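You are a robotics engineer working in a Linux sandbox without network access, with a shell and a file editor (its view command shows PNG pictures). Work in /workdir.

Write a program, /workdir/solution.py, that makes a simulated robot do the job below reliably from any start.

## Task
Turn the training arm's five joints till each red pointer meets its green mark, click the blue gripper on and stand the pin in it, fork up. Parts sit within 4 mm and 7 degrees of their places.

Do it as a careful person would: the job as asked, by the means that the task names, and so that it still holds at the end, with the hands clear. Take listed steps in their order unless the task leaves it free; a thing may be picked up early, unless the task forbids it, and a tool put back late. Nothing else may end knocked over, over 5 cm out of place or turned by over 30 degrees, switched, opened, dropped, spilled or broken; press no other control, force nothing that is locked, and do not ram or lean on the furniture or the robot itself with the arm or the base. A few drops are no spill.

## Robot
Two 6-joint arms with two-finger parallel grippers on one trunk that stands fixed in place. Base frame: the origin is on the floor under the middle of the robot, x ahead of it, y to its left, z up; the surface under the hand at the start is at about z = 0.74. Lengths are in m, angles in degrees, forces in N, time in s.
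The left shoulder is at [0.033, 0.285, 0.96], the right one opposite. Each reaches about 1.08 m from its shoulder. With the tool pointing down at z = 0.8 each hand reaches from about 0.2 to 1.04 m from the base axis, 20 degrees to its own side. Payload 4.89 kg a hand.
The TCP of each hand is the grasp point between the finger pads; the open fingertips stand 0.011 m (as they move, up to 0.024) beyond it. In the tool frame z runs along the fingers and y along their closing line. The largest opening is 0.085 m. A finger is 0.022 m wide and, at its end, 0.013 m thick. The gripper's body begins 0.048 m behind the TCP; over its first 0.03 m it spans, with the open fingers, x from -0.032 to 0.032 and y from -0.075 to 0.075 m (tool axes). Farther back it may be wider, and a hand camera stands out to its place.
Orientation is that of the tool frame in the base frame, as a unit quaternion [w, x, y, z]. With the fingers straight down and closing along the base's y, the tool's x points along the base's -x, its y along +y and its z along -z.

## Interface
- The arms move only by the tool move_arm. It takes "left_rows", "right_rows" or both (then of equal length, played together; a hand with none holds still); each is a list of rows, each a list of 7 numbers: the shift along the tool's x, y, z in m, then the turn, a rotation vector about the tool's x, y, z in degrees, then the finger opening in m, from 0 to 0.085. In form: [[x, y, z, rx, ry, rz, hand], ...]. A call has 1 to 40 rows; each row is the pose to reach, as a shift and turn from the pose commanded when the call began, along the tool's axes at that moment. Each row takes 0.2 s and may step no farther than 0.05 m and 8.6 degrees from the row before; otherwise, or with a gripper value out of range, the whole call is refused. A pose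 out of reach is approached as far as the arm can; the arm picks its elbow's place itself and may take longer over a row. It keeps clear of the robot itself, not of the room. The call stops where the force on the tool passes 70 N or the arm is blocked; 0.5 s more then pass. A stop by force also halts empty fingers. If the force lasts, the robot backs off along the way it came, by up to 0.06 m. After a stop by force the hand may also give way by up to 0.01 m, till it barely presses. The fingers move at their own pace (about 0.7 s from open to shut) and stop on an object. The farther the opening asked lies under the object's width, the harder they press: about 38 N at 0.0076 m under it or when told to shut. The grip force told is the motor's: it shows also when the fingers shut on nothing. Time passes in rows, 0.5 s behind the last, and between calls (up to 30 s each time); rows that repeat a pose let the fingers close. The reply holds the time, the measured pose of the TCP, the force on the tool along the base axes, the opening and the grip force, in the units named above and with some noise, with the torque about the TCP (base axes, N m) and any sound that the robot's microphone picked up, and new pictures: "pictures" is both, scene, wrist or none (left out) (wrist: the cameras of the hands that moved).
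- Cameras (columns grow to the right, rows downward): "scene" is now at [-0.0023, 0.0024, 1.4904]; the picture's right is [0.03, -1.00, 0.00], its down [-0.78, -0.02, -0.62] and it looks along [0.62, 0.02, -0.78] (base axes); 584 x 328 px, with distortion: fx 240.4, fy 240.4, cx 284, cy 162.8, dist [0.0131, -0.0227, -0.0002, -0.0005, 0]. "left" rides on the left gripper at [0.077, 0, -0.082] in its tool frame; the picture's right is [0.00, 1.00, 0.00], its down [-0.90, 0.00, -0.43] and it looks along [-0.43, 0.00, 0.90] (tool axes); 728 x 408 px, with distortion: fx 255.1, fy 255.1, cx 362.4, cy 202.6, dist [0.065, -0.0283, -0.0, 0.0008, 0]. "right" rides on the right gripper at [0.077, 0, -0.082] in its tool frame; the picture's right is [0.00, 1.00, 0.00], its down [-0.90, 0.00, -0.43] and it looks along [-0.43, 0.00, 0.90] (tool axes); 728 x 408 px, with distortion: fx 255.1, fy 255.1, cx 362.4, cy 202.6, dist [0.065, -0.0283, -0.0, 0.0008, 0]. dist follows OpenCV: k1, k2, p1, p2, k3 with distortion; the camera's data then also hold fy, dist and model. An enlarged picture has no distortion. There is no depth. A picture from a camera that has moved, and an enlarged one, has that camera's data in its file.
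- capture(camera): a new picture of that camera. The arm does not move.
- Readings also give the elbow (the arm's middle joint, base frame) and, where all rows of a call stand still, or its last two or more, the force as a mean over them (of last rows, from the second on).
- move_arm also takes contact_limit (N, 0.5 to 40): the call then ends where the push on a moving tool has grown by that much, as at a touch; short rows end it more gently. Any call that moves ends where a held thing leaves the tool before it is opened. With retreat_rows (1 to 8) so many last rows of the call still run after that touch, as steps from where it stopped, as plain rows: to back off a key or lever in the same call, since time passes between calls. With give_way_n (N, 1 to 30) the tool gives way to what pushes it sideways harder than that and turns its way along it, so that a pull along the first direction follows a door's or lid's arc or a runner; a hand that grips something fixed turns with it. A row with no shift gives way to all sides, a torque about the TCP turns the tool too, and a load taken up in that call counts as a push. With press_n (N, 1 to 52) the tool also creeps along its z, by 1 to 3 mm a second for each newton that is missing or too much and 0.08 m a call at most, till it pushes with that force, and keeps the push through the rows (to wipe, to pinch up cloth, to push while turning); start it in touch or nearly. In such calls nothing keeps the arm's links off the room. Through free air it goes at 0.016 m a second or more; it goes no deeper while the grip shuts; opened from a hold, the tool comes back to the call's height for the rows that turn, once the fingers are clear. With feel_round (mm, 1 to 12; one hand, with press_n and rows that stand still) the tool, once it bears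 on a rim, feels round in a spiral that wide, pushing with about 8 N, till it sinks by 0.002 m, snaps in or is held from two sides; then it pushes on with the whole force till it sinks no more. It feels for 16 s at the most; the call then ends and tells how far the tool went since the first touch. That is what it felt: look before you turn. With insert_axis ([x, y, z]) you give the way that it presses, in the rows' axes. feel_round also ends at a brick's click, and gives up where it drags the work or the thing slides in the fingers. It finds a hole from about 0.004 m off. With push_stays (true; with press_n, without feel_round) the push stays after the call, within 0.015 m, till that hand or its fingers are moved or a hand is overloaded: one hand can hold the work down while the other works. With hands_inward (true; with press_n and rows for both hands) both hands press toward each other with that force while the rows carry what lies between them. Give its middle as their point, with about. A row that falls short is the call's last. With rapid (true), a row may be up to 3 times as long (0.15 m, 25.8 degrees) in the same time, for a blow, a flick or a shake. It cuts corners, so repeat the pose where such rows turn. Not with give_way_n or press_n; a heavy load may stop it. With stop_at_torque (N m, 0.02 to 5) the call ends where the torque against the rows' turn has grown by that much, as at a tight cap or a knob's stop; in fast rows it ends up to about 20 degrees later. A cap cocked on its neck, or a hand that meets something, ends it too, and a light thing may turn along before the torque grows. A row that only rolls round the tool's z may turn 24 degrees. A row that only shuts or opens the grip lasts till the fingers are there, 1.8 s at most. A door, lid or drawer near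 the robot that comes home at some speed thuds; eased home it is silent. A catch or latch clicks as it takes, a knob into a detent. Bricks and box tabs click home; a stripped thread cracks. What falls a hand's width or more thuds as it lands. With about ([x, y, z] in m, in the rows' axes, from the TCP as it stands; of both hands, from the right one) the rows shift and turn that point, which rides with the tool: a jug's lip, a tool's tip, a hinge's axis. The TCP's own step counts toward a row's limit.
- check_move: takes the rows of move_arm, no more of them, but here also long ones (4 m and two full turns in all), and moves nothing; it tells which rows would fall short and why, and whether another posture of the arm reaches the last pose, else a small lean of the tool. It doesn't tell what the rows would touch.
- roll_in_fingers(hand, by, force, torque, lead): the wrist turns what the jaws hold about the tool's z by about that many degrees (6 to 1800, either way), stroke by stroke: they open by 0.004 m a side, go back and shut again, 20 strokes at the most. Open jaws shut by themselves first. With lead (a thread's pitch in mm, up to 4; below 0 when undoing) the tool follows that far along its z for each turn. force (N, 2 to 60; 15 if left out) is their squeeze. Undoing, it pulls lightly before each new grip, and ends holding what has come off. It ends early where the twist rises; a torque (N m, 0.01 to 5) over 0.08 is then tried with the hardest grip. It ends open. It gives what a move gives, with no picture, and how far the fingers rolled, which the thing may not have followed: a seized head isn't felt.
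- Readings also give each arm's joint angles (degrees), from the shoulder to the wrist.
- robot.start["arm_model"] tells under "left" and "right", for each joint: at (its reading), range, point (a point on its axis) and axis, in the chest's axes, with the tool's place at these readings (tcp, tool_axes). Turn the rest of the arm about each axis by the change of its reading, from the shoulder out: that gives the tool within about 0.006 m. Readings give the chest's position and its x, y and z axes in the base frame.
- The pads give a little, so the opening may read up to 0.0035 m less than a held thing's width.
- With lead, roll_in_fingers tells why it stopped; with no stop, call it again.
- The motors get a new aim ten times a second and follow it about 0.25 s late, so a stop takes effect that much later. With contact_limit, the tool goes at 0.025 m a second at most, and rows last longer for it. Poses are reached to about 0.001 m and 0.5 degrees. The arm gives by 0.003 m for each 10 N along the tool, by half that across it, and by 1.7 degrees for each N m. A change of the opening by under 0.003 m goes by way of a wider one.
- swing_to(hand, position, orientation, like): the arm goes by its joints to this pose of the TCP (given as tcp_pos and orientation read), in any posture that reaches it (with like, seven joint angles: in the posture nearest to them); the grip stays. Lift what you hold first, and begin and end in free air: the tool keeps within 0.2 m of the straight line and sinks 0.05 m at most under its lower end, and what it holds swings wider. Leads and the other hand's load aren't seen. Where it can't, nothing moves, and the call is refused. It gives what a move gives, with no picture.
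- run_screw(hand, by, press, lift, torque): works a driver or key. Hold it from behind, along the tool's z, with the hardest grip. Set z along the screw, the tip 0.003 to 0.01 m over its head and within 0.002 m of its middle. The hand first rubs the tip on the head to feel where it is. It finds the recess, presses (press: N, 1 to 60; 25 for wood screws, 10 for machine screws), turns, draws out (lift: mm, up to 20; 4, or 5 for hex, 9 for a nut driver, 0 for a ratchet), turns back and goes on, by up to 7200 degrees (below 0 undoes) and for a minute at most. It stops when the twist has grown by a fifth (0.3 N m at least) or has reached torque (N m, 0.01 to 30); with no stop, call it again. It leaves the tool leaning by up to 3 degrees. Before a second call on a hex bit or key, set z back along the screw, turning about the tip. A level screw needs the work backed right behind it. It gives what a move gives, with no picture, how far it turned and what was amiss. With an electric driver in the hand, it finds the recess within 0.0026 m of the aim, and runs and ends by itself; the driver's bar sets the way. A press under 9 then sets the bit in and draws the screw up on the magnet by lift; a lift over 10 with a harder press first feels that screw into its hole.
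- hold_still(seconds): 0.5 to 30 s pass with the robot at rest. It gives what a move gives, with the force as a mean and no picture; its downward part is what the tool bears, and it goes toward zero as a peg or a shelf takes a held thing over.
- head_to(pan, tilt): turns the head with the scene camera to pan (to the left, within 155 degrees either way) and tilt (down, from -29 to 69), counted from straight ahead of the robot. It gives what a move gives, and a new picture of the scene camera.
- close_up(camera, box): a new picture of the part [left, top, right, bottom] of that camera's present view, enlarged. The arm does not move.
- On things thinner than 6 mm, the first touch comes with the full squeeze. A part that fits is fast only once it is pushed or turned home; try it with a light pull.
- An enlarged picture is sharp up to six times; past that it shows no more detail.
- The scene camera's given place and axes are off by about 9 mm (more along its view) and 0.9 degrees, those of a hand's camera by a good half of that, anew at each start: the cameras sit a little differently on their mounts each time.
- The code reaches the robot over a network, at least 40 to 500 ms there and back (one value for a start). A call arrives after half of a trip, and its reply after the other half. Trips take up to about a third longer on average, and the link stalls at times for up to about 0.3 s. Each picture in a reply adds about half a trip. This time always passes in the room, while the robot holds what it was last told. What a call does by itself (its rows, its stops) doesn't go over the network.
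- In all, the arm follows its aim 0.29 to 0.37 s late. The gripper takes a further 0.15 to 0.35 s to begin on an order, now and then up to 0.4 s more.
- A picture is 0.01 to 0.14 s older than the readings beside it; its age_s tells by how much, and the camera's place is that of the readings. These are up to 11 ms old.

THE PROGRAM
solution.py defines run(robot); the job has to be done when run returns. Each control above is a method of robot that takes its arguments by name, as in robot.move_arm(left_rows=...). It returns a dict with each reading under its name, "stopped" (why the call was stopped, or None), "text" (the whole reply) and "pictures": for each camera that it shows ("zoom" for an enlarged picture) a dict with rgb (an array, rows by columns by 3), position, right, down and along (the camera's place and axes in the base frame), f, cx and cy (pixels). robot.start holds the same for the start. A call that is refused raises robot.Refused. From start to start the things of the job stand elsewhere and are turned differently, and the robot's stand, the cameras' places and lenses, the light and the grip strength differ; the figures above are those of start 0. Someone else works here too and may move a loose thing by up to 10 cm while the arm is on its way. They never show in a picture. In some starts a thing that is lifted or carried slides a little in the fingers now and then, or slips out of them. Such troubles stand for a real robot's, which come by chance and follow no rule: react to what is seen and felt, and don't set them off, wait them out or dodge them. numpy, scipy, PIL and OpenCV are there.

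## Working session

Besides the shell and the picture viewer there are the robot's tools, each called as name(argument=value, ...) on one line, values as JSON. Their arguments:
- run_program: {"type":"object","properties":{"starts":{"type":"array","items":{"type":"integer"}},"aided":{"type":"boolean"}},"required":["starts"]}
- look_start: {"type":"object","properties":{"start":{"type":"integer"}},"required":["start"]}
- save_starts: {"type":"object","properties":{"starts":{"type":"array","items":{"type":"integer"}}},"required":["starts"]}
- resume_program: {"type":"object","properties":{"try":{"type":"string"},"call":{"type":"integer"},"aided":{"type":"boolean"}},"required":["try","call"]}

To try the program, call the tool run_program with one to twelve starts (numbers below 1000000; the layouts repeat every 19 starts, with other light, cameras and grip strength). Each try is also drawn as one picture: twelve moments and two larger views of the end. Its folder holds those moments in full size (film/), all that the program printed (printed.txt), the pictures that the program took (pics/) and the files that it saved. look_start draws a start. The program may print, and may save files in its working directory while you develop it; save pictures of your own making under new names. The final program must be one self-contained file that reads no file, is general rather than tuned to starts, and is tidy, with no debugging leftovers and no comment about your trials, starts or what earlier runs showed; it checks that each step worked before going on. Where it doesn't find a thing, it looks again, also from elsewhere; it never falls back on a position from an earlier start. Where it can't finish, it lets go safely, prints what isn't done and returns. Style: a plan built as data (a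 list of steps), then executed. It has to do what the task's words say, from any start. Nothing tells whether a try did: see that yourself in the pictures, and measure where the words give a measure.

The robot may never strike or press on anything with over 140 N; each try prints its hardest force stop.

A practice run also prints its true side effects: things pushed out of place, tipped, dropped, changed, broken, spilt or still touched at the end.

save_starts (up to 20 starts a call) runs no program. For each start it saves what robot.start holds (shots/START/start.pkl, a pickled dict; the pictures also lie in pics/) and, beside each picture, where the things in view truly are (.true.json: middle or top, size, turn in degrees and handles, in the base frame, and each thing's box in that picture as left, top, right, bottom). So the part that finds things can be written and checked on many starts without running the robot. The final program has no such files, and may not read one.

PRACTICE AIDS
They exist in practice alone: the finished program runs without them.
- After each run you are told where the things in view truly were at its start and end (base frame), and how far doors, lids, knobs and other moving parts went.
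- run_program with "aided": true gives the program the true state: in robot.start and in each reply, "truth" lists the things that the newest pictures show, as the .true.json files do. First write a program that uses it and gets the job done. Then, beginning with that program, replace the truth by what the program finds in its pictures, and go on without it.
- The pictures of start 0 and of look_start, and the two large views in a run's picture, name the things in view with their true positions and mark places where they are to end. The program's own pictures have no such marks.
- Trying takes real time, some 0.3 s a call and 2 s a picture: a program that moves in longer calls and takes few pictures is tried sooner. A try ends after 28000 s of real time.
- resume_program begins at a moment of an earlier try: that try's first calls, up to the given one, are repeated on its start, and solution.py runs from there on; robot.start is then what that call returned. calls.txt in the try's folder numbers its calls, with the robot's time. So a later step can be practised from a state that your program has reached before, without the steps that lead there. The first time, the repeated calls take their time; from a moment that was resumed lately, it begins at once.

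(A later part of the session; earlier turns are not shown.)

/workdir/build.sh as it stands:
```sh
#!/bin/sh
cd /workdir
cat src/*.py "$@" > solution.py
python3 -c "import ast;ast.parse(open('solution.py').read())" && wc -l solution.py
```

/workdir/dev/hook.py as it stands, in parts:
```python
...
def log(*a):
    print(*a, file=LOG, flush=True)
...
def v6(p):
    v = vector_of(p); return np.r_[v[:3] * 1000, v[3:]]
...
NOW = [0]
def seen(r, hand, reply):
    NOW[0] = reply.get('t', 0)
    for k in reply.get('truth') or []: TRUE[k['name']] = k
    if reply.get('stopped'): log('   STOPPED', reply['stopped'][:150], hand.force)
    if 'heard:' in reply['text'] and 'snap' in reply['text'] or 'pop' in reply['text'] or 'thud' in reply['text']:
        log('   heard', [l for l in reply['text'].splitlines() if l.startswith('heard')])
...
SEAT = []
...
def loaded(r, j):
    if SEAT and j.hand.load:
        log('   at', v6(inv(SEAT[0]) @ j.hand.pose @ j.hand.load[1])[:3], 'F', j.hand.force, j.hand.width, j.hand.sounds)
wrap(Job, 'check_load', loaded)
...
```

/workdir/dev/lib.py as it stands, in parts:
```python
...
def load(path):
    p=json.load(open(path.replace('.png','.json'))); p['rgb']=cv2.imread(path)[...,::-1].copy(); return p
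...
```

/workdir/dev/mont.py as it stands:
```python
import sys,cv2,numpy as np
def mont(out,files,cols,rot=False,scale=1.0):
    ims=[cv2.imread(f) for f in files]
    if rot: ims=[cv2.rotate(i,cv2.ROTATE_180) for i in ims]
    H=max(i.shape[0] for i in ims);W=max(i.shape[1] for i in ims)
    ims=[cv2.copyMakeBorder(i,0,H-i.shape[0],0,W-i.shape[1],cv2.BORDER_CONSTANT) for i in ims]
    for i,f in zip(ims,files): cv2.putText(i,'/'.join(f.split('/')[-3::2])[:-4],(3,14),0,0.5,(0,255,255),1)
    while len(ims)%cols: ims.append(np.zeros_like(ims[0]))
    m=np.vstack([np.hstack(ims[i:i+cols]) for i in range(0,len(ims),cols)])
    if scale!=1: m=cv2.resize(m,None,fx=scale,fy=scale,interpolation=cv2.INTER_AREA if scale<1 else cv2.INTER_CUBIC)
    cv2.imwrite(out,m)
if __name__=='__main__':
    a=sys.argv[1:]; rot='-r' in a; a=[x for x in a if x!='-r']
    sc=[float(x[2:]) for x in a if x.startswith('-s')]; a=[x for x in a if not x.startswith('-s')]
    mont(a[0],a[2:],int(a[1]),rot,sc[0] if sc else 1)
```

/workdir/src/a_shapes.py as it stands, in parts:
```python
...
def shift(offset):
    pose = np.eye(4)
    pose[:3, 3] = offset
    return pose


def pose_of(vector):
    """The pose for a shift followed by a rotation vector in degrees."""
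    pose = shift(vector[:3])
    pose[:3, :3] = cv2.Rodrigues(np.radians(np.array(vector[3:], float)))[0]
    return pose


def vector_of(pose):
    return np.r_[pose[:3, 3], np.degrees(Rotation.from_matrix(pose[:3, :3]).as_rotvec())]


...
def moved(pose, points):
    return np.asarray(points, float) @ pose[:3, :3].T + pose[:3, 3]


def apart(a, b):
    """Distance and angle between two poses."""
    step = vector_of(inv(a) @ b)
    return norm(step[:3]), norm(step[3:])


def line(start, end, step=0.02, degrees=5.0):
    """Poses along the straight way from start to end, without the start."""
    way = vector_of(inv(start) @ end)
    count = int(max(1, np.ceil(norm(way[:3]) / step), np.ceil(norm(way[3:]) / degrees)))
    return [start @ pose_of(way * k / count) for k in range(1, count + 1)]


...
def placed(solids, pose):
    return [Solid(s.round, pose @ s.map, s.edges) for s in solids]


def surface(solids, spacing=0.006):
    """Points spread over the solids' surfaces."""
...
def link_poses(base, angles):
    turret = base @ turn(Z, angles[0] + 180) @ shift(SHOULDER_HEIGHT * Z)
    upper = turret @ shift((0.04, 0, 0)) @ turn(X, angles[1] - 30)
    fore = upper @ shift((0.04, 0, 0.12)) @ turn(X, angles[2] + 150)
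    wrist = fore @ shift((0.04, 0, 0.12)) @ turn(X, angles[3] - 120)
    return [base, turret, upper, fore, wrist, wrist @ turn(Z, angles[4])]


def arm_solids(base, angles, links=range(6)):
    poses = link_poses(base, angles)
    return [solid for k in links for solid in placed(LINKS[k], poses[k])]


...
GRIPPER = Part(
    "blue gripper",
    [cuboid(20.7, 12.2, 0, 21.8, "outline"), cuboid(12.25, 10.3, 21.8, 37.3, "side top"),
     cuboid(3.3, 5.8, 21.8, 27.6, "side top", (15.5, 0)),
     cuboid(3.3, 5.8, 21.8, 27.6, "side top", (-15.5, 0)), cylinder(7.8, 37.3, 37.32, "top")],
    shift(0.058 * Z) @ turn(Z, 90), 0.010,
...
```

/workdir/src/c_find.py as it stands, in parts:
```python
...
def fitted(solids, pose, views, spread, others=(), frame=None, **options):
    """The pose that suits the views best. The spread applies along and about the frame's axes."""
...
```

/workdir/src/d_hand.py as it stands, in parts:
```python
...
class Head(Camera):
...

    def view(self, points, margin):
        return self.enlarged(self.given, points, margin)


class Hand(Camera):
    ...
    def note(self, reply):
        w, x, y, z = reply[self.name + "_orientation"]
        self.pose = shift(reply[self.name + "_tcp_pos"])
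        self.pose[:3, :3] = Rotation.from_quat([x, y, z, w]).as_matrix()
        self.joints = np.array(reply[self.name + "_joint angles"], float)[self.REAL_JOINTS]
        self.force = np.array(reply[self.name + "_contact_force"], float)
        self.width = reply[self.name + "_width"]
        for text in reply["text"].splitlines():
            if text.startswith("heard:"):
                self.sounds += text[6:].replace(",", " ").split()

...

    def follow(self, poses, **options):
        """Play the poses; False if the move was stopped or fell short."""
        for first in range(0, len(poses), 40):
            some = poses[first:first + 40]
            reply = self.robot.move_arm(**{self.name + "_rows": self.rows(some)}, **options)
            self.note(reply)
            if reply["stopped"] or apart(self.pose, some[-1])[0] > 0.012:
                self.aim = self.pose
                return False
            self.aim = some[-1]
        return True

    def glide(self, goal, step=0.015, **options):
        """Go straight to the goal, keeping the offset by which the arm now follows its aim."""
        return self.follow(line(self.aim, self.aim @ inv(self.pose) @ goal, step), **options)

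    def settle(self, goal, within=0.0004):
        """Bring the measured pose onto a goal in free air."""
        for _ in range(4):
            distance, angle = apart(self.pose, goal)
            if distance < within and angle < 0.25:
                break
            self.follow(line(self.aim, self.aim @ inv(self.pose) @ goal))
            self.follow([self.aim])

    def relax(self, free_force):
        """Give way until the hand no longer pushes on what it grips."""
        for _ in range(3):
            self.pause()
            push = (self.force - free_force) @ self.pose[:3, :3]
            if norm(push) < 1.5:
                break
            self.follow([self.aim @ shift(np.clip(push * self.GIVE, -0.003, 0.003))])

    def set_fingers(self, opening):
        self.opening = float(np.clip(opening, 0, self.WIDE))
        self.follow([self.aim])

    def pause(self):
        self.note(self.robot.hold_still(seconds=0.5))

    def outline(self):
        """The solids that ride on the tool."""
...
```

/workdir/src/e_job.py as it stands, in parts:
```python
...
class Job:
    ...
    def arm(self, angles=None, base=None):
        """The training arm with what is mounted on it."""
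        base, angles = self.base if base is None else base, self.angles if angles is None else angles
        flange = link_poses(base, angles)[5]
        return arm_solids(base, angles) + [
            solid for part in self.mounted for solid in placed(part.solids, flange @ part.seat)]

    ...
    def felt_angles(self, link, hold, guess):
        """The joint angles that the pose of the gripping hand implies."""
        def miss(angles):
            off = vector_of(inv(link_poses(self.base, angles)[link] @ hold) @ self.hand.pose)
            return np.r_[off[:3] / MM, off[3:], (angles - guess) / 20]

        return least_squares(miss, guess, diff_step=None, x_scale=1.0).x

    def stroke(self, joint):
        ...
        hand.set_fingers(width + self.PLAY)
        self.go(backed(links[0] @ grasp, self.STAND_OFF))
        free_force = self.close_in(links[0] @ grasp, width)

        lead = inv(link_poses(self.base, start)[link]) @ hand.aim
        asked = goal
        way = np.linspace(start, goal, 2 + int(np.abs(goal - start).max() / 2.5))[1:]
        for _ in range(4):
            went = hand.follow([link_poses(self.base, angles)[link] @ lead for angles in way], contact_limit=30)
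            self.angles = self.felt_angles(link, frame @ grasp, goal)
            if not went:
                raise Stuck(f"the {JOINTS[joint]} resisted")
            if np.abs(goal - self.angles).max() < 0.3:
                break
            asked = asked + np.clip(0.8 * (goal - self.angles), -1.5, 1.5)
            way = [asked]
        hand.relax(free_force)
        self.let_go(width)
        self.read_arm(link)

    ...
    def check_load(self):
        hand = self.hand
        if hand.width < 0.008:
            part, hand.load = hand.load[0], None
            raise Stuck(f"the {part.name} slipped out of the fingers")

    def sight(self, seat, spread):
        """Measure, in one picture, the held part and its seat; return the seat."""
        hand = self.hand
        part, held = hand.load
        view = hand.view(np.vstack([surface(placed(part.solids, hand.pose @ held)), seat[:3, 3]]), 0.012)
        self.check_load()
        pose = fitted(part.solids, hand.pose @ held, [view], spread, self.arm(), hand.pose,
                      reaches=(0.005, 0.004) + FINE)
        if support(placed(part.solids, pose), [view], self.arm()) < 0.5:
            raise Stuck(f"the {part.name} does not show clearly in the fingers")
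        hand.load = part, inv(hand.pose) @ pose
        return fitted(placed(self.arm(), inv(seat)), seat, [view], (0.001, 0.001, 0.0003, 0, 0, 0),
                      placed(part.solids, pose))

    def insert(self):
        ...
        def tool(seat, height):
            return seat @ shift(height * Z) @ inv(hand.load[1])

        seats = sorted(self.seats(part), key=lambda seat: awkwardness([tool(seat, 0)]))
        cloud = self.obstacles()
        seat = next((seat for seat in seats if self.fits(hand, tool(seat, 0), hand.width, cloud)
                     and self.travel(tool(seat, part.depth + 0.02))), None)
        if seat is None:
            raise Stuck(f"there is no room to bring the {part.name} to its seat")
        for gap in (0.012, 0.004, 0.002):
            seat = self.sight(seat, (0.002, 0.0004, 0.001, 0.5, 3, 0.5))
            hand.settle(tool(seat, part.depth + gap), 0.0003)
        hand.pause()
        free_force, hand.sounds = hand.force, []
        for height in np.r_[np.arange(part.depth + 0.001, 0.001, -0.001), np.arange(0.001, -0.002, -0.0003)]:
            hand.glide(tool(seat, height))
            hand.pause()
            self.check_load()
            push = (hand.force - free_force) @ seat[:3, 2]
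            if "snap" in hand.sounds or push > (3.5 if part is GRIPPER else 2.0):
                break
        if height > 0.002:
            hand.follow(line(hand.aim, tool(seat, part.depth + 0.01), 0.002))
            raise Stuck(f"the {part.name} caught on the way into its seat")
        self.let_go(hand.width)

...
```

```bash
cd /workdir; cut -c1-200 runs/015_start0/log.txt
```

```text
== take the hands out of view t 0.0 cpu 1
== find the training arm t 7.2 cpu 1
== measure the training arm t 7.2 cpu 2
angles [-44.99  60.06 -60.05 119.93  90.02] offset 361.3 support [0.8  0.92 0.88 0.94 0.85 0.89] 0 1
calibrated right [655.23  -9.93 739.21   0.     0.     0.14] [-44.99  60.06 -60.05 119.93  90.02] [ 6.48 -6.72 -2.15  0.24  0.66  0.41]
== get the blue gripper out from under the arm's way t 55.7 cpu 11
match 3 [475.52 221.77 739.21   0.     0.    61.74] 0.91 2
match 5 [ 587.81 -254.28  739.21    0.      0.     47.09] 0.72 3
== turn the turret to its mark t 55.7 cpu 15
grip right tilt 8 w 0.024 0.0232 off [ 0.57  0.05 -0.34  0.41  0.23 -0.34] F [-0.5  0.9  1.6] [ 33.  59.  34.  84.  92. -13.]
   felt [ -0.08  60.11 -60.11 119.93  90.02] F [2.7 0.  0.6]
   relaxed [-0.5  0.   0.9]
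angles [ -0.09  60.12 -59.94 119.93  90.02] offset 279.7 support [0.9  0.7  0.69 0.9  0.86 0.87] 4 5
== turn the shoulder to its mark t 112.5 cpu 18
grip right tilt 30 w 0.024 0.0234 off [ 0.26  0.17  0.56 -0.07  0.08 -0.01] F [-1.7  1.5  0.6] [ 42.  53.  46.  77. 112. 136.]
   felt [  0.15   0.42 -60.03 119.93  90.02] F [-1.   4.5 -3.5]
   felt [  0.21   0.41 -59.99 119.93  90.02] F [-2.   3.7 -3.1]
   felt [  0.02   0.   -60.   119.93  90.02] F [-1.4  3.7 -0.5]
   relaxed [-0.6  1.9  1. ]
angles [  0.33   0.47 -59.97 119.93  90.02] offset 117.9 support [0.81 0.77 0.63 0.73 0.86 0.73] 6 7
== turn the elbow to its mark t 163.2 cpu 21
grip right tilt 29 w 0.024 0.0232 off [ 0.53 -0.21 -0.4  -0.11 -0.01 -0.06] F [0.6 0.9 1.6] [ 15.  18. 101. 127.  62. 107.]
   felt [  0.74   1.22  -1.71 119.93  90.02] F [0.6 2.3 3. ]
   felt [  0.58   1.18  -0.89 119.93  90.02] F [-0.5  3.6  7.3]
   felt [  0.29   0.39  -0.15 119.93  90.02] F [-0.1  4.9  6.4]
   felt [  0.12   0.17  -0.07 119.93  90.02] F [-0.1  3.9  8.6]
   relaxed [-0.3  2.1  0.7]
angles [ -0.04  -0.51  -0.29 119.95  90.02] offset 197.5 support [0.73 0.5  0.56 0.85 0.86 0.87] 8 9
== turn the wrist to its mark t 214.5 cpu 25
grip right tilt 29 w 0.033 0.0339 off [-0.24 -0.26 -0.34 -0.16 -0.18 -0.02] F [ 1.  -1.2  1.2] [ 43.  47.  64.  90. 111. 137.]
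   felt [ 0.18 -0.41 -0.39 61.13 89.74] F [ 3.8 -1.9 -2.4]
   felt [ 0.16 -0.43 -0.36 60.79 90.09] F [-0.3 -0.8  0.1]
   felt [ 0.18 -0.34 -0.27 60.71 90.18] F [ 0.8 -0.2  3. ]
   felt [ 0.14 -0.44 -0.21 60.82 89.92] F [ 0.4 -0.1  2.8]
   relaxed [-0.3 -0.1  0.8]
angles [-0.05 -0.38 -0.26 60.72 90.38] offset 114.8 support [0.86 0.5  0.68 0.91 0.86 0.65] 10 11
grip right tilt 30 w 0.033 0.0342 off [-0.22 -0.1   0.14 -0.11  0.08 -0.1 ] F [ 0.5 -0.1  0.3] [ 43.  46.  58.  82. 111. 137.]
   felt [ 1.25  1.87 -0.71 -1.72 89.48] F [-3.2  1.3 -0.5]
   felt [ 0.8   1.51 -0.47 -0.93 89.38] F [-3.9  3.  -2.8]
   felt [ 0.8   1.51 -0.47 -0.93 89.38] F [-4.3 -0.1 -1.7]
   felt [ 0.6   1.49 -0.46 -0.92 90.09] F [-6.5  0.2 -1. ]
   relaxed [-1.5  0.1  1.1]
angles [-0.03 -0.41  0.01  1.82 89.83] offset 2.6 support [0.72 0.75 0.7  0.9  0.8  0.74] 12 13
== turn the flange to its mark t 310.8 cpu 31
grip right tilt 1 w 0.02 0.0217 off [ 0.14 -0.57  0.16 -0.39 -0.11  0.17] F [-1.  -0.7  0.6] [ 32.  26.  87. 113.  91.  33.]
   felt [-0.1  -0.27  0.04  0.72 -0.05] F [-3.  -0.1  1.6]
   felt [-0.23 -0.35  0.02  0.17  0.41] F [-3.2  2.   1.1]
   felt [-0.23 -0.27 -0.02  0.12  0.41] F [-3.2  0.6  1.8]
   felt [-0.23 -0.43  0.05  0.29  0.  ] F [-3.6  0.7  1.9]
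   relaxed [0.1 0.1 0.8]
angles [-0.14 -0.32  0.27 -0.06 -0.77] offset 0.5 support [0.82 0.81 0.76 0.87 0.78 0.74] 14 15
== true the joints up t 356.5 cpu 33
== click the blue gripper on t 356.5 cpu 33
match 3 [475.52 221.76 739.21   0.     0.    61.73] 0.91 16
match 5 [ 587.8  -254.27  739.21    0.      0.     47.49] 0.73 17
match 5 [ 586.84 -253.99  739.21    0.      0.     47.16] 0.93 18
grip right tilt 0 w 0.025 0.0249 off [-0.21  0.94  0.93  0.05 -0.11 -0.12] F [-1.9  0.4  0.3] [  4.  30. 115. 145.  90. -44.]
sight held [-0.94 -0.2  -0.82  0.2   1.17 -0.11] support 0.8755364806866953 19
      seat [0.15 0.08 0.02]
   at [-0.57 -0.26 22.11] F [-0.1 -0.1 -0.9] 0.0249 ['click', 'click', 'click', 'click', 'click', 'click', 'click', 'click', 'click', 'click', 'click', 'click', 'click', 'click', 'click', 'click', 'cl
sight held [ 0.04  0.23 -0.18  0.12  0.13  0.02] support 0.9399141630901288 20
      seat [0.13 0.32 0.02]
   at [ 0.11 -0.37 14.18] F [-0.1  0.2 -1. ] 0.0249 ['click', 'click', 'click', 'click', 'click', 'click', 'click', 'click', 'click', 'click', 'click', 'click', 'click', 'click', 'click', 'click', 'cl
sight held [ 0.41 -0.12 -0.11  0.12 -0.07 -0.02] support 0.9227467811158798 21
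      seat [ 0.04  0.11 -0.01]
   at [ 1.24 -0.19 11.09] F [-0.7 -0.2 -0.3] 0.0249 []
   at [-0.66 -0.18  9.5 ] F [ 0.6  0.6 -1.5] 0.0249 []
   at [-0.62 -0.35  9.3 ] F [ 0.1  0.3 -0.9] 0.0249 []
   at [-0.01  0.9   6.89] F [-0.1 -0.6 -0.2] 0.0249 []
   at [ 0.43 -0.2   7.69] F [ 0.  -0.1 -0.4] 0.0249 []
   at [ 0.37 -0.11  6.49] F [-0.3  0.1  0.2] 0.0249 []
   at [0.12 0.74 4.39] F [ 0.  -0.5 -0.5] 0.0249 []
   at [0.32 0.08 4.19] F [-0.6  0.2 -0.7] 0.0249 []
   at [-0.3  -0.03  3.1 ] F [-0.6  1.9  0.2] 0.0249 []
   at [-0.53 -0.13  1.99] F [-0.4 -0.1 -1. ] 0.0249 []
   at [-0.44  0.07  0.69] F [ 0.1 -0.2 -1.3] 0.0249 []
   at [-0.24 -0.12  0.6 ] F [-3.2  0.1 -0.2] 0.0249 []
   at [-0.04 -0.09  1.5 ] F [-0.1 -0.5 -0.7] 0.0249 []
   heard ['heard: snap']
   at [ 0.18  0.18 -0.71] F [-0.7 -0.1 -2.2] 0.0249 ['snap']
angles [-0.09 -0.28  0.18 -0.38 -0.4 ] offset 1.2 support [0.59 0.31 0.44 0.74 0.57 0.56] 22 23
sits True [-0.58  0.67 -0.16  0.81  0.09 -0.22] 0.8668032786885246
== stand the pin in the gripper t 474.7 cpu 46
match 3 [475.52 221.77 739.21   0.     0.    61.73] 0.91 24
match 8 [475.84 221.91 743.21   0.     0.    85.11] 0.67 25
match 8 [475.92 221.7  743.21   0.     0.    85.79] 0.86 26
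grip right tilt 15 w 0.018 0.0174 off [ 0.01 -0.19  0.05  0.12 -0.18 -0.07] F [ 0.6 -0.9  0.9] [ 51.  47.  80. 136. 102.  54.]
sight held [-0.49 -0.24 -0.42 -0.12  0.81  0.06] support 0.7887931034482759 27
      seat [-0.02  0.26 -0.14]
   at [ 0.92 -0.22 26.6 ] F [-0.1  1.  -1.5] 0.0174 ['snap']
sight held [-0.06  0.11 -0.13  0.02  0.14  0.05] support 0.8197424892703863 28
      seat [-0.04  0.49 -0.16]
   at [-0.27  0.33 18.62] F [-0.1  0.1 -1. ] 0.0174 ['snap']
sight held [-0.01  0.19 -0.01 -0.04  0.27  0.05] support 0.8189655172413793 29
      seat [-0.08  0.45 -0.18]
   at [ 0.21 -0.55 17.43] F [ 0.1 -0.1 -0.9] 0.0174 []
   at [ 0.62 -0.33 14.71] F [ 0.1  0.2 -1. ] 0.0174 []
   at [-0.72  0.56 14.61] F [-0.4  0.6 -0.3] 0.0174 []
   at [ 0.04  0.15 13.53] F [ 0.5  0.8 -0.1] 0.0174 []
   at [-0.3  -0.54 12.12] F [ 0.3  1.2 -1.1] 0.0174 []
   at [-0.94 -0.27 12.24] F [-0.4 -0.6 -0.5] 0.0174 []
   at [ 0.83 -0.13  9.71] F [-0.5 -1.  -1.3] 0.0174 []
   at [0.27 0.55 9.42] F [ 2.1  1.5 -0.7] 0.0174 []
   at [-0.11 -0.04  8.82] F [-0.3  0.3 -0.7] 0.0174 []
   at [ 0.36 -0.05  7.72] F [-0.6  0.  -0.4] 0.0174 []
   at [0.35 0.15 6.32] F [-0.4 -0.7 -0.8] 0.0174 []
   at [-0.24 -0.04  5.22] F [-0.7 -0.8 -0.5] 0.0174 []
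   at [ 0.13 -0.05  5.02] F [-1.2  0.7 -0.8] 0.0174 []
   at [-0.06 -0.14  2.82] F [ 1.3 -0.6 -0.3] 0.0174 []
   at [ 0.42 -0.14  2.62] F [ 0.   0.8 -0.7] 0.0174 []
   at [-0.64 -0.26  1.74] F [-0.4  0.5 -0.6] 0.0174 []
   at [-0.62  0.17  1.1 ] F [-0.1  0.8 -1. ] 0.0174 []
   at [0.04 0.14 1.14] F [ 2.  -1.8 -0.8] 0.0174 []
   at [0.19 0.36 0.01] F [1.2 0.1 0.2] 0.0174 []
   at [ 0.19 -0.06 -0.06] F [-0.1  0.1 -0.4] 0.0174 []
   at [-0.18  0.37 -0.09] F [ 0.6 -1.1 -0.5] 0.0174 []
   at [-0.25  0.04 -0.17] F [0.5 0.  0.6] 0.0174 []
   at [ 0.19  0.26 -0.28] F [0.5 0.4 3.1] 0.0174 []
angles [ 0.28 -0.06  0.46  0.3  -0.36] offset 0.9 support [0.74 0.71 0.47 0.73 0.45 0.67] 30 31
sits True [-0.67  0.07 -0.07 -0.36 -0.03  0.15] 0.7199074074074074
== take the hands clear t 610.6 cpu 60
```

View /workdir/runs/015_start0/film.png

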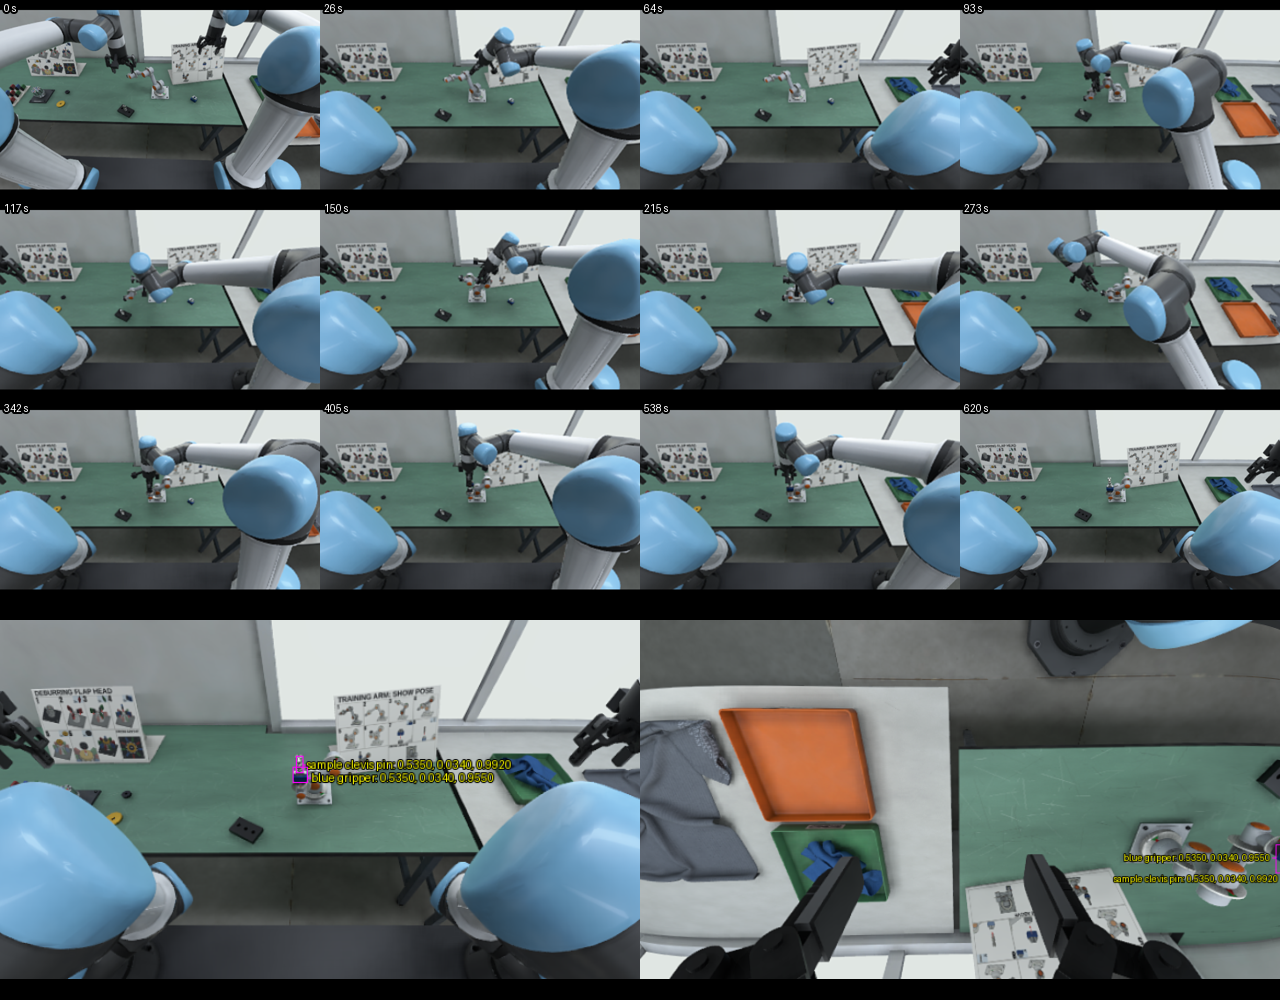

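```bash
cd /workdir; python3 dev/mont.py /tmp/m5.png 2 runs/015_start0/ov_0{18,21,26,29,30,31}.jpg; awk '{d=$2-p; p=$2; n[$4]++; t[$4]+=d} END{for(k in n) print k,n[k],t[k]}' runs/015_start0/calls.txt
```

```text
head_to 4 4.6
move_arm 260 441.2
check_move 58 52.5
hold_still 97 110.6
close_up 47 11
```

View /tmp/m5.png

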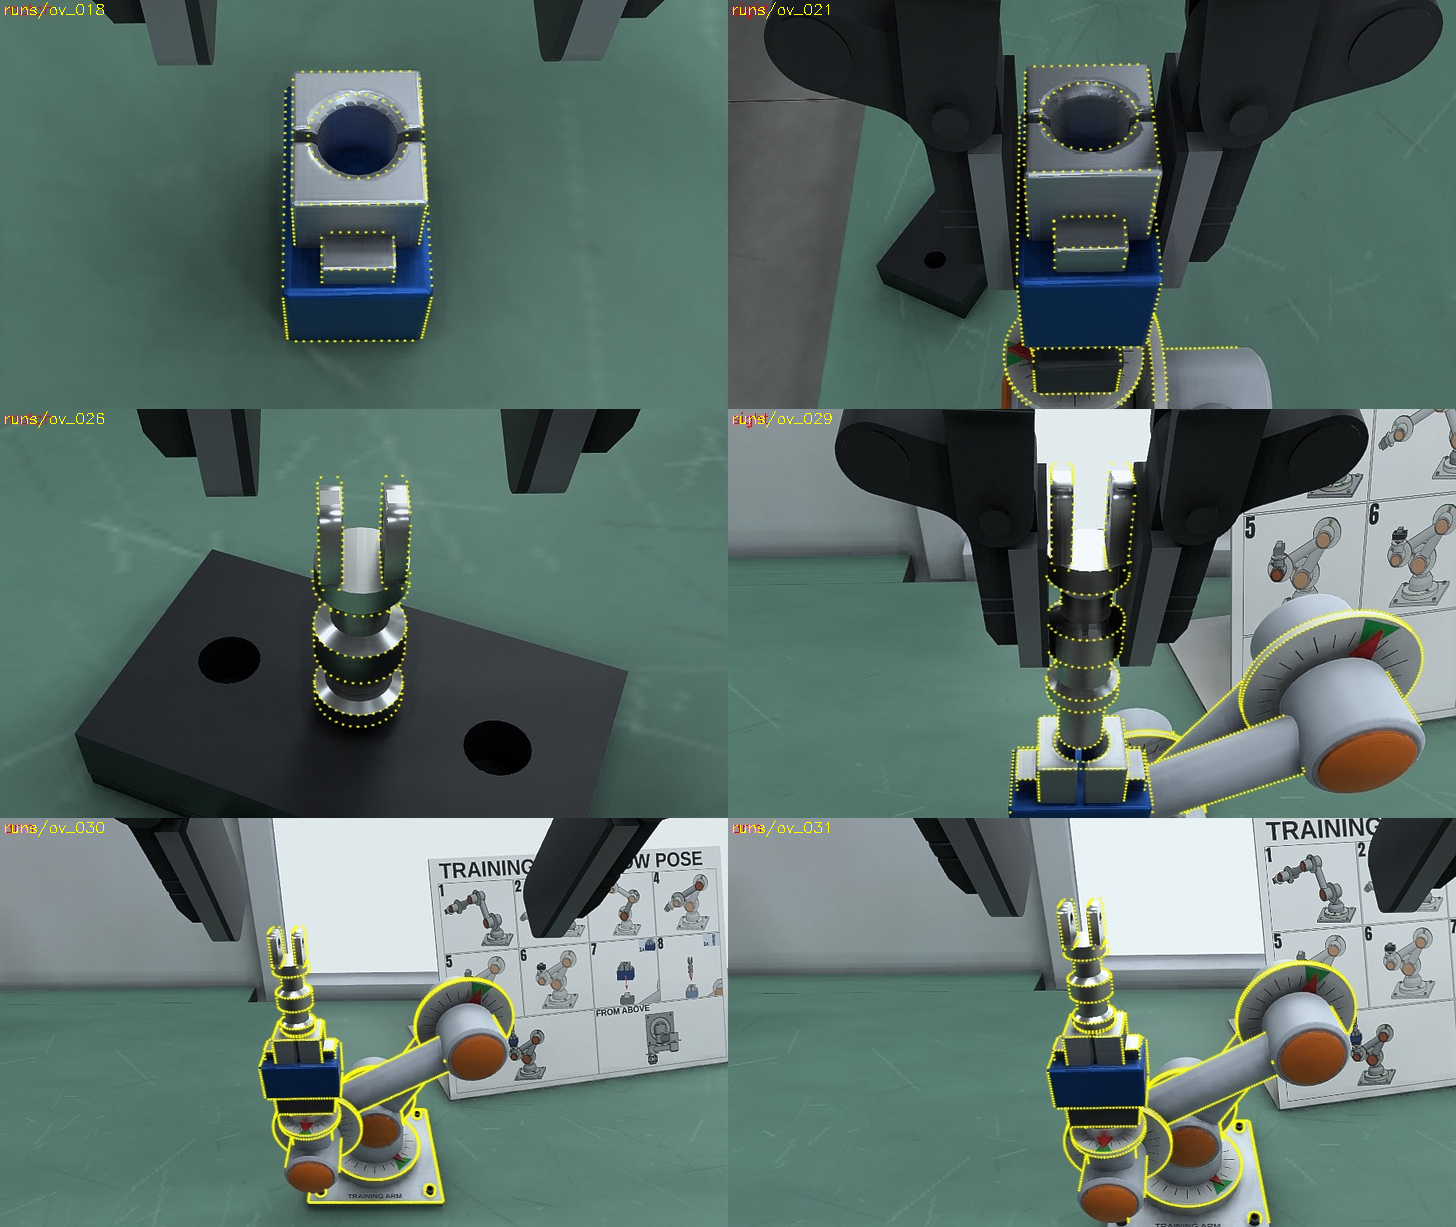

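```bash
cd /workdir; python3 - <<'E'
s=open('src/d_hand.py').read()
a=s.index('    def settle'); b=s.index('    def relax')
s=s[:a]+'''    def nudge(self, goal, ahead=np.eye(4)):
        """Make up for most of the way from the measured pose to the goal, plus a step ahead; then rest."""
        aim = ahead @ self.aim @ pose_of(0.6 * vector_of(inv(self.pose) @ goal))
        self.follow(line(self.aim, aim, 0.005, 2) + [aim] * 3)

    def settle(self, goal, within=0.0005):
        """Bring the measured pose onto a goal in free air."""
        if apart(self.pose, goal)[0] > 0.003:
            self.glide(goal, 0.005)
        for _ in range(4):
            distance, angle = apart(self.pose, goal)
            if distance < within and angle < 0.4:
                break
            self.nudge(goal)

'''+s[b:]
s=s.replace('''        for _ in range(3):
            self.pause()
            push = (self.force - free_force) @ self.pose[:3, :3]
            if norm(push) < 1.5:
                break
            self.follow([self.aim @ shift(np.clip(push * self.GIVE, -0.003, 0.003))])
''','''        for _ in range(3):
            push = (self.force - free_force) @ self.pose[:3, :3]
            if norm(push) < 2:
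                break
            self.follow([self.aim @ shift(np.clip(push * self.GIVE, -0.003, 0.003))] * 4)
''')
s=s.replace('''        self.opening = float(np.clip(opening, 0, self.WIDE))
        self.follow([self.aim])
''','''        opening = float(np.clip(opening, 0, self.WIDE))
        if opening != self.opening:
            self.opening = opening
            self.follow([self.aim])
''')
s=s.replace('''        self.note(self.robot.hold_still(seconds=0.5))
''','''        self.note(self.robot.hold_still(seconds=0.5))
        self.rested = True
''')
s=s.replace('''    def view(self, points, margin):
        self.pause()
''','''    def view(self, points, margin):
        if not self.rested:
            self.pause()
''')
s=s.replace('''        self.width = reply[self.name + "_width"]
''','''        self.width = reply[self.name + "_width"]
        self.rested = False
''')
s=s.replace('''    def follow(self, poses, **options):
        """Play the poses; False if the move was stopped or fell short."""
''','''    def follow(self, poses, **options):
        """Play the poses; False if the move was stopped or fell short."""
        self.sounds = []
''')
open('src/d_hand.py','w').write(s)
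s=open('src/e_job.py').read()
s=s.replace('''        return fitted(placed(self.arm(), inv(seat)), seat, [view], (0.001, 0.001, 0.0003, 0, 0, 0),
                      placed(part.solids, pose))
''','''        near = self.arm()[len(arm_solids(self.base, self.angles, range(4))):]
        return fitted(placed(near, inv(seat)), seat, [view], (0.001, 0.001, 0.0002, 0, 0, 0), placed(part.solids, pose))
''')
s=s.replace('''        view = hand.view(np.vstack([surface(placed(part.solids, hand.pose @ held)), seat[:3, 3]]), 0.012)
''','''        points = np.vstack([surface(placed(part.solids, hand.pose @ held)), moved(seat, (0, 0, -0.02))])
        view = hand.view(points, 0.012)
''')
a=s.index('        for gap in (0.012, 0.004, 0.002):'); b=s.index('        if height > 0.002:')
s=s[:a]+'''        for gap in (0.005, 0.0025):
            seat = self.sight(seat, (0.002, 0.0004, 0.001, 0.5, 3, 0.5))
            hand.settle(tool(seat, part.depth + gap))
        seat = self.sight(seat, (0.001, 0.0004, 0.0005, 0.5, 1, 0.5))
        free_force = hand.force
        for _ in range(40):
            height = (inv(seat) @ hand.pose @ hand.load[1])[2, 3]
            push = (hand.force - free_force) @ seat[:3, 2]
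            if "snap" in hand.sounds or push > (3.5 if part is GRIPPER else 2.0) or height < -0.002:
                break
            step = 0.0005 if height < 0.002 else 0.001
            hand.nudge(tool(seat, height), shift(-step * seat[:3, 2]))
            self.check_load()
'''+s[b:]
s=s.replace('''            went = hand.follow([link_poses(self.base, angles)[link] @ lead for angles in way], contact_limit=30)
''','''            poses = [link_poses(self.base, angles)[link] @ lead for angles in way]
            went = hand.follow(poses + poses[-1:] * 2, contact_limit=30)
''')
s=s.replace("if np.abs(goal - self.angles).max() < 0.3:","if (np.abs(goal - self.angles) < (0.4, 0.4, 0.4, 0.7, 0.7)).all() or goal[joint]:")
s=s.replace("asked + np.clip(0.8 * (goal","asked + np.clip(0.7 * (goal")
s=s.replace("least_squares(miss, guess, diff_step=None, x_scale=1.0).x","least_squares(miss, guess).x")
open('src/e_job.py','w').write(s)
s=open('dev/hook.py').read()
s=s.replace("""log('   at', v6(inv(SEAT[0]) @ j.hand.pose @ j.hand.load[1])[:3], 'F', j.hand.force, j.hand.width, j.hand.sounds)""","""log('   at', v6(inv(SEAT[0]) @ j.hand.pose @ j.hand.load[1])[:3].round(1), 'F', j.hand.force, *j.hand.sounds)""")
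s=s.replace("NOW[0] = reply.get('t', 0)","NOW[0] = reply.get('t', NOW[0])")
open('dev/hook.py','w').write(s)
E
./build.sh dev/hook.py
```

```text
1388 solution.py
```

run_program(starts=[1,4,5,6], aided=true)

```text
start 1: the program ran to its end; ended at 610 s after 408 calls; force stops 0; side effects: arm gripper is still touched; picture: runs/016_start1/film.png
truly, at the start (base frame, m): sample clevis pin middle [0.485, 0.246, 0.778], turned -77.0 degrees; blue gripper middle [0.489, 0.071, 0.759], turned -29.0 degrees; training arm upper link middle [0.547, -0.009, 0.888], turned to 60.0 degrees (shut 60.0, open 0.0); training arm turret middle [0.554, -0.059, 0.807], turned to -45.0 degrees (shut -45.0, open 0.0); training arm flange middle [0.617, 0.171, 0.854], turned to 90.0 degrees (shut 90.0, open 0.0); training arm wrist middle [0.59, 0.146, 0.875], turned to 120.0 degrees (shut 120.0, open 0.0); training arm forearm middle [0.577, 0.078, 0.908], turned to -60.0 degrees (shut -60.0, open 0.0); black pin block middle [0.485, 0.246, 0.749], turned -101.0 degrees; leaflet middle [0.75, -0.324, 0.873], turned -100.0 degrees; gold cover disc middle [0.425, 0.65, 0.744], turned -90.0 degrees
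truly, at the end (base frame, m): sample clevis pin middle [0.485, 0.246, 0.778], turned -77.0 degrees; blue gripper middle [0.432, -0.016, 0.977], turned 89.0 degrees; training arm flange middle [0.435, -0.016, 0.927], turned to 0.0 degrees (shut 90.0, open 0.0); training arm wrist middle [0.434, -0.017, 0.885], turned to -0.0 degrees (shut 120.0, open 0.0); training arm forearm middle [0.474, -0.067, 0.907], turned to 1.1 degrees (shut -60.0, open 0.0); training arm upper link middle [0.514, -0.091, 0.888], turned to 0.0 degrees (shut 60.0, open 0.0); training arm turret middle [0.554, -0.06, 0.807], turned to -0.1 degrees (shut -45.0, open 0.0); black pin block middle [0.485, 0.246, 0.749], turned -101.0 degrees; gold cover disc middle [0.425, 0.65, 0.744], turned -90.0 degrees
truly, parts that move: training arm upper link turns from 60 (shut) to 0 (open) degrees: 60 at the start, -0.2 to 60.1 on the way, 0 at the end; training arm turret turns from -45 (shut) to 0 (open) degrees: -45 at the start, -45.1 to 1.1 on the way, -0.1 at the end; training arm flange turns from 90 (shut) to 0 (open) degrees: 90 at the start, 0 to 90.1 on the way, 0 at the end; training arm wrist turns from 120 (shut) to 0 (open) degrees: 120 at the start, -0.2 to 120.2 on the way, -0 at the end; training arm forearm turns from -60 (shut) to 0 (open) degrees: -60 at the start, -60 to 1.1 on the way, 1.1 at the end
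While trying to click the blue gripper on: the blue gripper caught on the way into its seat.
While trying to click the blue gripper on: the blue gripper caught on the way into its seat.
While trying to click the blue gripper on: the blue gripper caught on the way into its seat.
While trying to click the blue gripper on: the blue gripper caught on the way into its seat.
While trying to click the blue gripper on: the blue gripper caught on the way into its seat.
While trying to click the blue gripper on: the blue gripper caught on the way into its seat.
While trying to click the blue gripper on: the blue gripper caught on the way into its seat.
While trying to click the blue gripper on: the blue gripper caught on the way into its seat.
Stopped (no luck in 8 tries). Not done: click the blue gripper on; stand the pin in the gripper; take the hands clear.

start 4: the program ran to its end; ended at 865 s after 594 calls; force stops 0; side effects: arm pin is still touched; picture: runs/016_start4/film.png
truly, at the start (base frame, m): sample clevis pin middle [0.845, 0.104, 0.778], turned -48.0 degrees; blue gripper middle [0.718, -0.394, 0.759], turned 9.0 degrees; training arm forearm middle [0.827, -0.022, 0.908], turned to -60.0 degrees (shut -60.0, open 0.0); training arm wrist middle [0.84, 0.046, 0.875], turned to 120.0 degrees (shut 120.0, open 0.0); training arm turret middle [0.804, -0.159, 0.807], turned to -45.0 degrees (shut -45.0, open 0.0); training arm upper link middle [0.797, -0.109, 0.888], turned to 60.0 degrees (shut 60.0, open 0.0); training arm flange middle [0.867, 0.071, 0.854], turned to 90.0 degrees (shut 90.0, open 0.0); leaflet middle [0.988, -0.417, 0.873], turned -104.0 degrees; black pin block middle [0.845, 0.104, 0.749], turned -72.0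 degrees
truly, at the end (base frame, m): sample clevis pin middle [0.68, -0.119, 1.019], turned -88.0 degrees; blue gripper middle [0.684, -0.118, 0.954], turned -89.0 degrees; training arm flange middle [0.684, -0.118, 0.927], turned to 0.1 degrees (shut 90.0, open 0.0); training arm forearm middle [0.724, -0.168, 0.907], turned to 1.0 degrees (shut -60.0, open 0.0); training arm wrist middle [0.684, -0.119, 0.885], turned to -0.2 degrees (shut 120.0, open 0.0); training arm upper link middle [0.764, -0.191, 0.888], turned to 0.0 degrees (shut 60.0, open 0.0); training arm turret middle [0.804, -0.16, 0.807], turned to 0.8 degrees (shut -45.0, open 0.0); black pin block middle [0.845, 0.103, 0.749], turned -72.0 degrees
truly, parts that move: training arm forearm turns from -60 (shut) to 0 (open) degrees: -60 at the start, -60.1 to 1 on the way, 1 at the end; training arm wrist turns from 120 (shut) to 0 (open) degrees: 120 at the start, -0.5 to 120.2 on the way, -0.2 at the end; training arm turret turns from -45 (shut) to 0 (open) degrees: -45 at the start, -45 to 1.7 on the way, 0.8 at the end; training arm upper link turns from 60 (shut) to 0 (open) degrees: 60 at the start, -0.4 to 60.4 on the way, 0 at the end; training arm flange turns from 90 (shut) to 0 (open) degrees: 90 at the start, -1.7 to 90.3 on the way, 0.1 at the end
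While trying to turn the flange to its mark: the flange does not show clearly.
While trying to true the joints up: the flange does not show clearly.
While trying to click the blue gripper on: the blue gripper is no longer where it was.
While trying to stand the pin in the gripper: the pin caught on the way into its seat.
While trying to stand the pin in the gripper: the pin caught on the way into its seat.
While trying to stand the pin in the gripper: the pin caught on the way into its seat.
While trying to stand the pin in the gripper: the pin caught on the way into its seat.
While trying to stand the pin in the gripper: the pin caught on the way into its seat.
While trying to stand the pin in the gripper: the pin caught on the way into its seat.
While trying to stand the pin in the gripper: the pin caught on the way into its seat.
While trying to stand the pin in the gripper: the pin caught on the way into its seat.
Stopped (no luck in 8 tries). Not done: stand the pin in the gripper; take the hands clear.

start 5: the program ran to its end; ended at 367 s after 343 calls; force stops 0; side effects: none; picture: runs/016_start5/film.png
truly, at the start (base frame, m): sample clevis pin middle [0.303, 0.033, 0.778], turned -40.0 degrees; blue gripper middle [0.413, -0.237, 0.759], turned -4.0 degrees; training arm forearm middle [0.477, 0.028, 0.908], turned to -60.0 degrees (shut -60.0, open 0.0); training arm wrist middle [0.49, 0.096, 0.875], turned to 120.0 degrees (shut 120.0, open 0.0); training arm flange middle [0.517, 0.122, 0.854], turned to 90.0 degrees (shut 90.0, open 0.0); leaflet middle [0.642, -0.393, 0.873], turned -103.0 degrees; training arm upper link middle [0.447, -0.059, 0.888], turned to 60.0 degrees (shut 60.0, open 0.0); training arm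 turret middle [0.454, -0.109, 0.807], turned to -45.0 degrees (shut -45.0, open 0.0); black pin block middle [0.303, 0.033, 0.749], turned -64.0 degrees
truly, at the end (base frame, m): sample clevis pin middle [0.303, 0.033, 0.778], turned -40.0 degrees; blue gripper middle [0.413, -0.237, 0.759], turned -4.0 degrees; training arm flange middle [0.334, -0.021, 1.023], turned to 90.0 degrees (shut 90.0, open 0.0); training arm wrist middle [0.334, -0.058, 1.002], turned to 120.1 degrees (shut 120.0, open 0.0); training arm forearm middle [0.374, -0.116, 0.969], turned to -59.7 degrees (shut -60.0, open 0.0); training arm upper link middle [0.414, -0.14, 0.888], turned to 0.4 degrees (shut 60.0, open 0.0); training arm turret middle [0.454, -0.11, 0.807], turned to 0.4 degrees (shut -45.0, open 0.0); black pin block middle [0.303, 0.033, 0.749], turned -64.0 degrees; gold cover disc middle [0.325, 0.6, 0.744], turned -90.0 degrees
truly, parts that move: training arm forearm turns from -60 (shut) to 0 (open) degrees: -60 at the start, -60 to -59.7 on the way, -59.7 at the end; training arm wrist turns from 120 (shut) to 0 (open) degrees: 120 at the start, 120 to 120.1 on the way, 120.1 at the end; training arm flange turns from 90 (shut) to 0 (open) degrees: 90 at the start, 90 to 90 on the way, 90 at the end; training arm upper link turns from 60 (shut) to 0 (open) degrees: 60 at the start, 0.4 to 60.1 on the way, 0.4 at the end; training arm turret turns from -45 (shut) to 0 (open) degrees: -45 at the start, -45 to 1.1 on the way, 0.4 at the end
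While trying to turn the elbow to its mark: there is no room to turn the elbow.
While trying to turn the elbow to its mark: there is no room to turn the elbow.
While trying to turn the elbow to its mark: there is no room to turn the elbow.
While trying to turn the elbow to its mark: there is no room to turn the elbow.
Stopped (no luck in 4 tries). Not done: turn the elbow to its mark; turn the wrist to its mark; turn the flange to its mark; true the joints up; click the blue gripper on; stand the pin in the gripper; take the hands clear.

start 6: the program ran to its end; ended at 815 s after 525 calls; force stops 0; side effects: arm pin is still touched; picture: runs/016_start6/film.png
truly, at the start (base frame, m): sample clevis pin middle [0.424, 0.096, 0.778], turned -61.0 degrees; blue gripper middle [0.3, -0.067, 0.759], turned 54.0 degrees; training arm flange middle [0.517, 0.121, 0.854], turned to 90.0 degrees (shut 90.0, open 0.0); training arm wrist middle [0.49, 0.096, 0.875], turned to 120.0 degrees (shut 120.0, open 0.0); leaflet middle [0.596, -0.343, 0.873], turned -108.0 degrees; training arm forearm middle [0.477, 0.028, 0.908], turned to -60.0 degrees (shut -60.0, open 0.0); training arm upper link middle [0.447, -0.059, 0.888], turned to 60.0 degrees (shut 60.0, open 0.0); training arm turret middle [0.454, -0.109, 0.807], turned to -45.0 degrees (shut -45.0, open 0.0); black pin block middle [0.424, 0.096, 0.749], turned -85.0 degrees
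truly, at the end (base frame, m): sample clevis pin middle [0.33, -0.06, 1.019], turned -89.0 degrees; blue gripper middle [0.335, -0.063, 0.954], turned -90.0 degrees; training arm flange middle [0.335, -0.064, 0.927], turned to 0.0 degrees (shut 90.0, open 0.0); training arm forearm middle [0.374, -0.117, 0.907], turned to 0.9 degrees (shut -60.0, open 0.0); training arm wrist middle [0.334, -0.066, 0.885], turned to 1.7 degrees (shut 120.0, open 0.0); training arm upper link middle [0.414, -0.141, 0.888], turned to 0.1 degrees (shut 60.0, open 0.0); training arm turret middle [0.454, -0.11, 0.807], turned to -0.1 degrees (shut -45.0, open 0.0); black pin block middle [0.424, 0.096, 0.749], turned -85.0 degrees; gold cover disc middle [0.325, 0.6, 0.744], turned -90.0 degrees; leaflet middle [0.596, -0.343, 0.873], turned -108.0 degrees
truly, parts that move: training arm flange turns from 90 (shut) to 0 (open) degrees: 90 at the start, -1.6 to 90.5 on the way, 0 at the end; training arm wrist turns from 120 (shut) to 0 (open) degrees: 120 at the start, 0.2 to 120.2 on the way, 1.7 at the end; training arm forearm turns from -60 (shut) to 0 (open) degrees: -60 at the start, -60 to 0.9 on the way, 0.9 at the end; training arm upper link turns from 60 (shut) to 0 (open) degrees: 60 at the start, -0.4 to 60.7 on the way, 0.1 at the end; training arm turret turns from -45 (shut) to 0 (open) degrees: -45 at the start, -45 to 1.8 on the way, -0.1 at the end
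While trying to stand the pin in the gripper: the pin caught on the way into its seat.
While trying to stand the pin in the gripper: the pin caught on the way into its seat.
While trying to stand the pin in the gripper: the pin caught on the way into its seat.
While trying to stand the pin in the gripper: the pin caught on the way into its seat.
While trying to stand the pin in the gripper: the pin caught on the way into its seat.
While trying to stand the pin in the gripper: the pin caught on the way into its seat.
While trying to stand the pin in the gripper: the pin caught on the way into its seat.
While trying to stand the pin in the gripper: the pin caught on the way into its seat.
Stopped (no luck in 8 tries). Not done: stand the pin in the gripper; take the hands clear.
```

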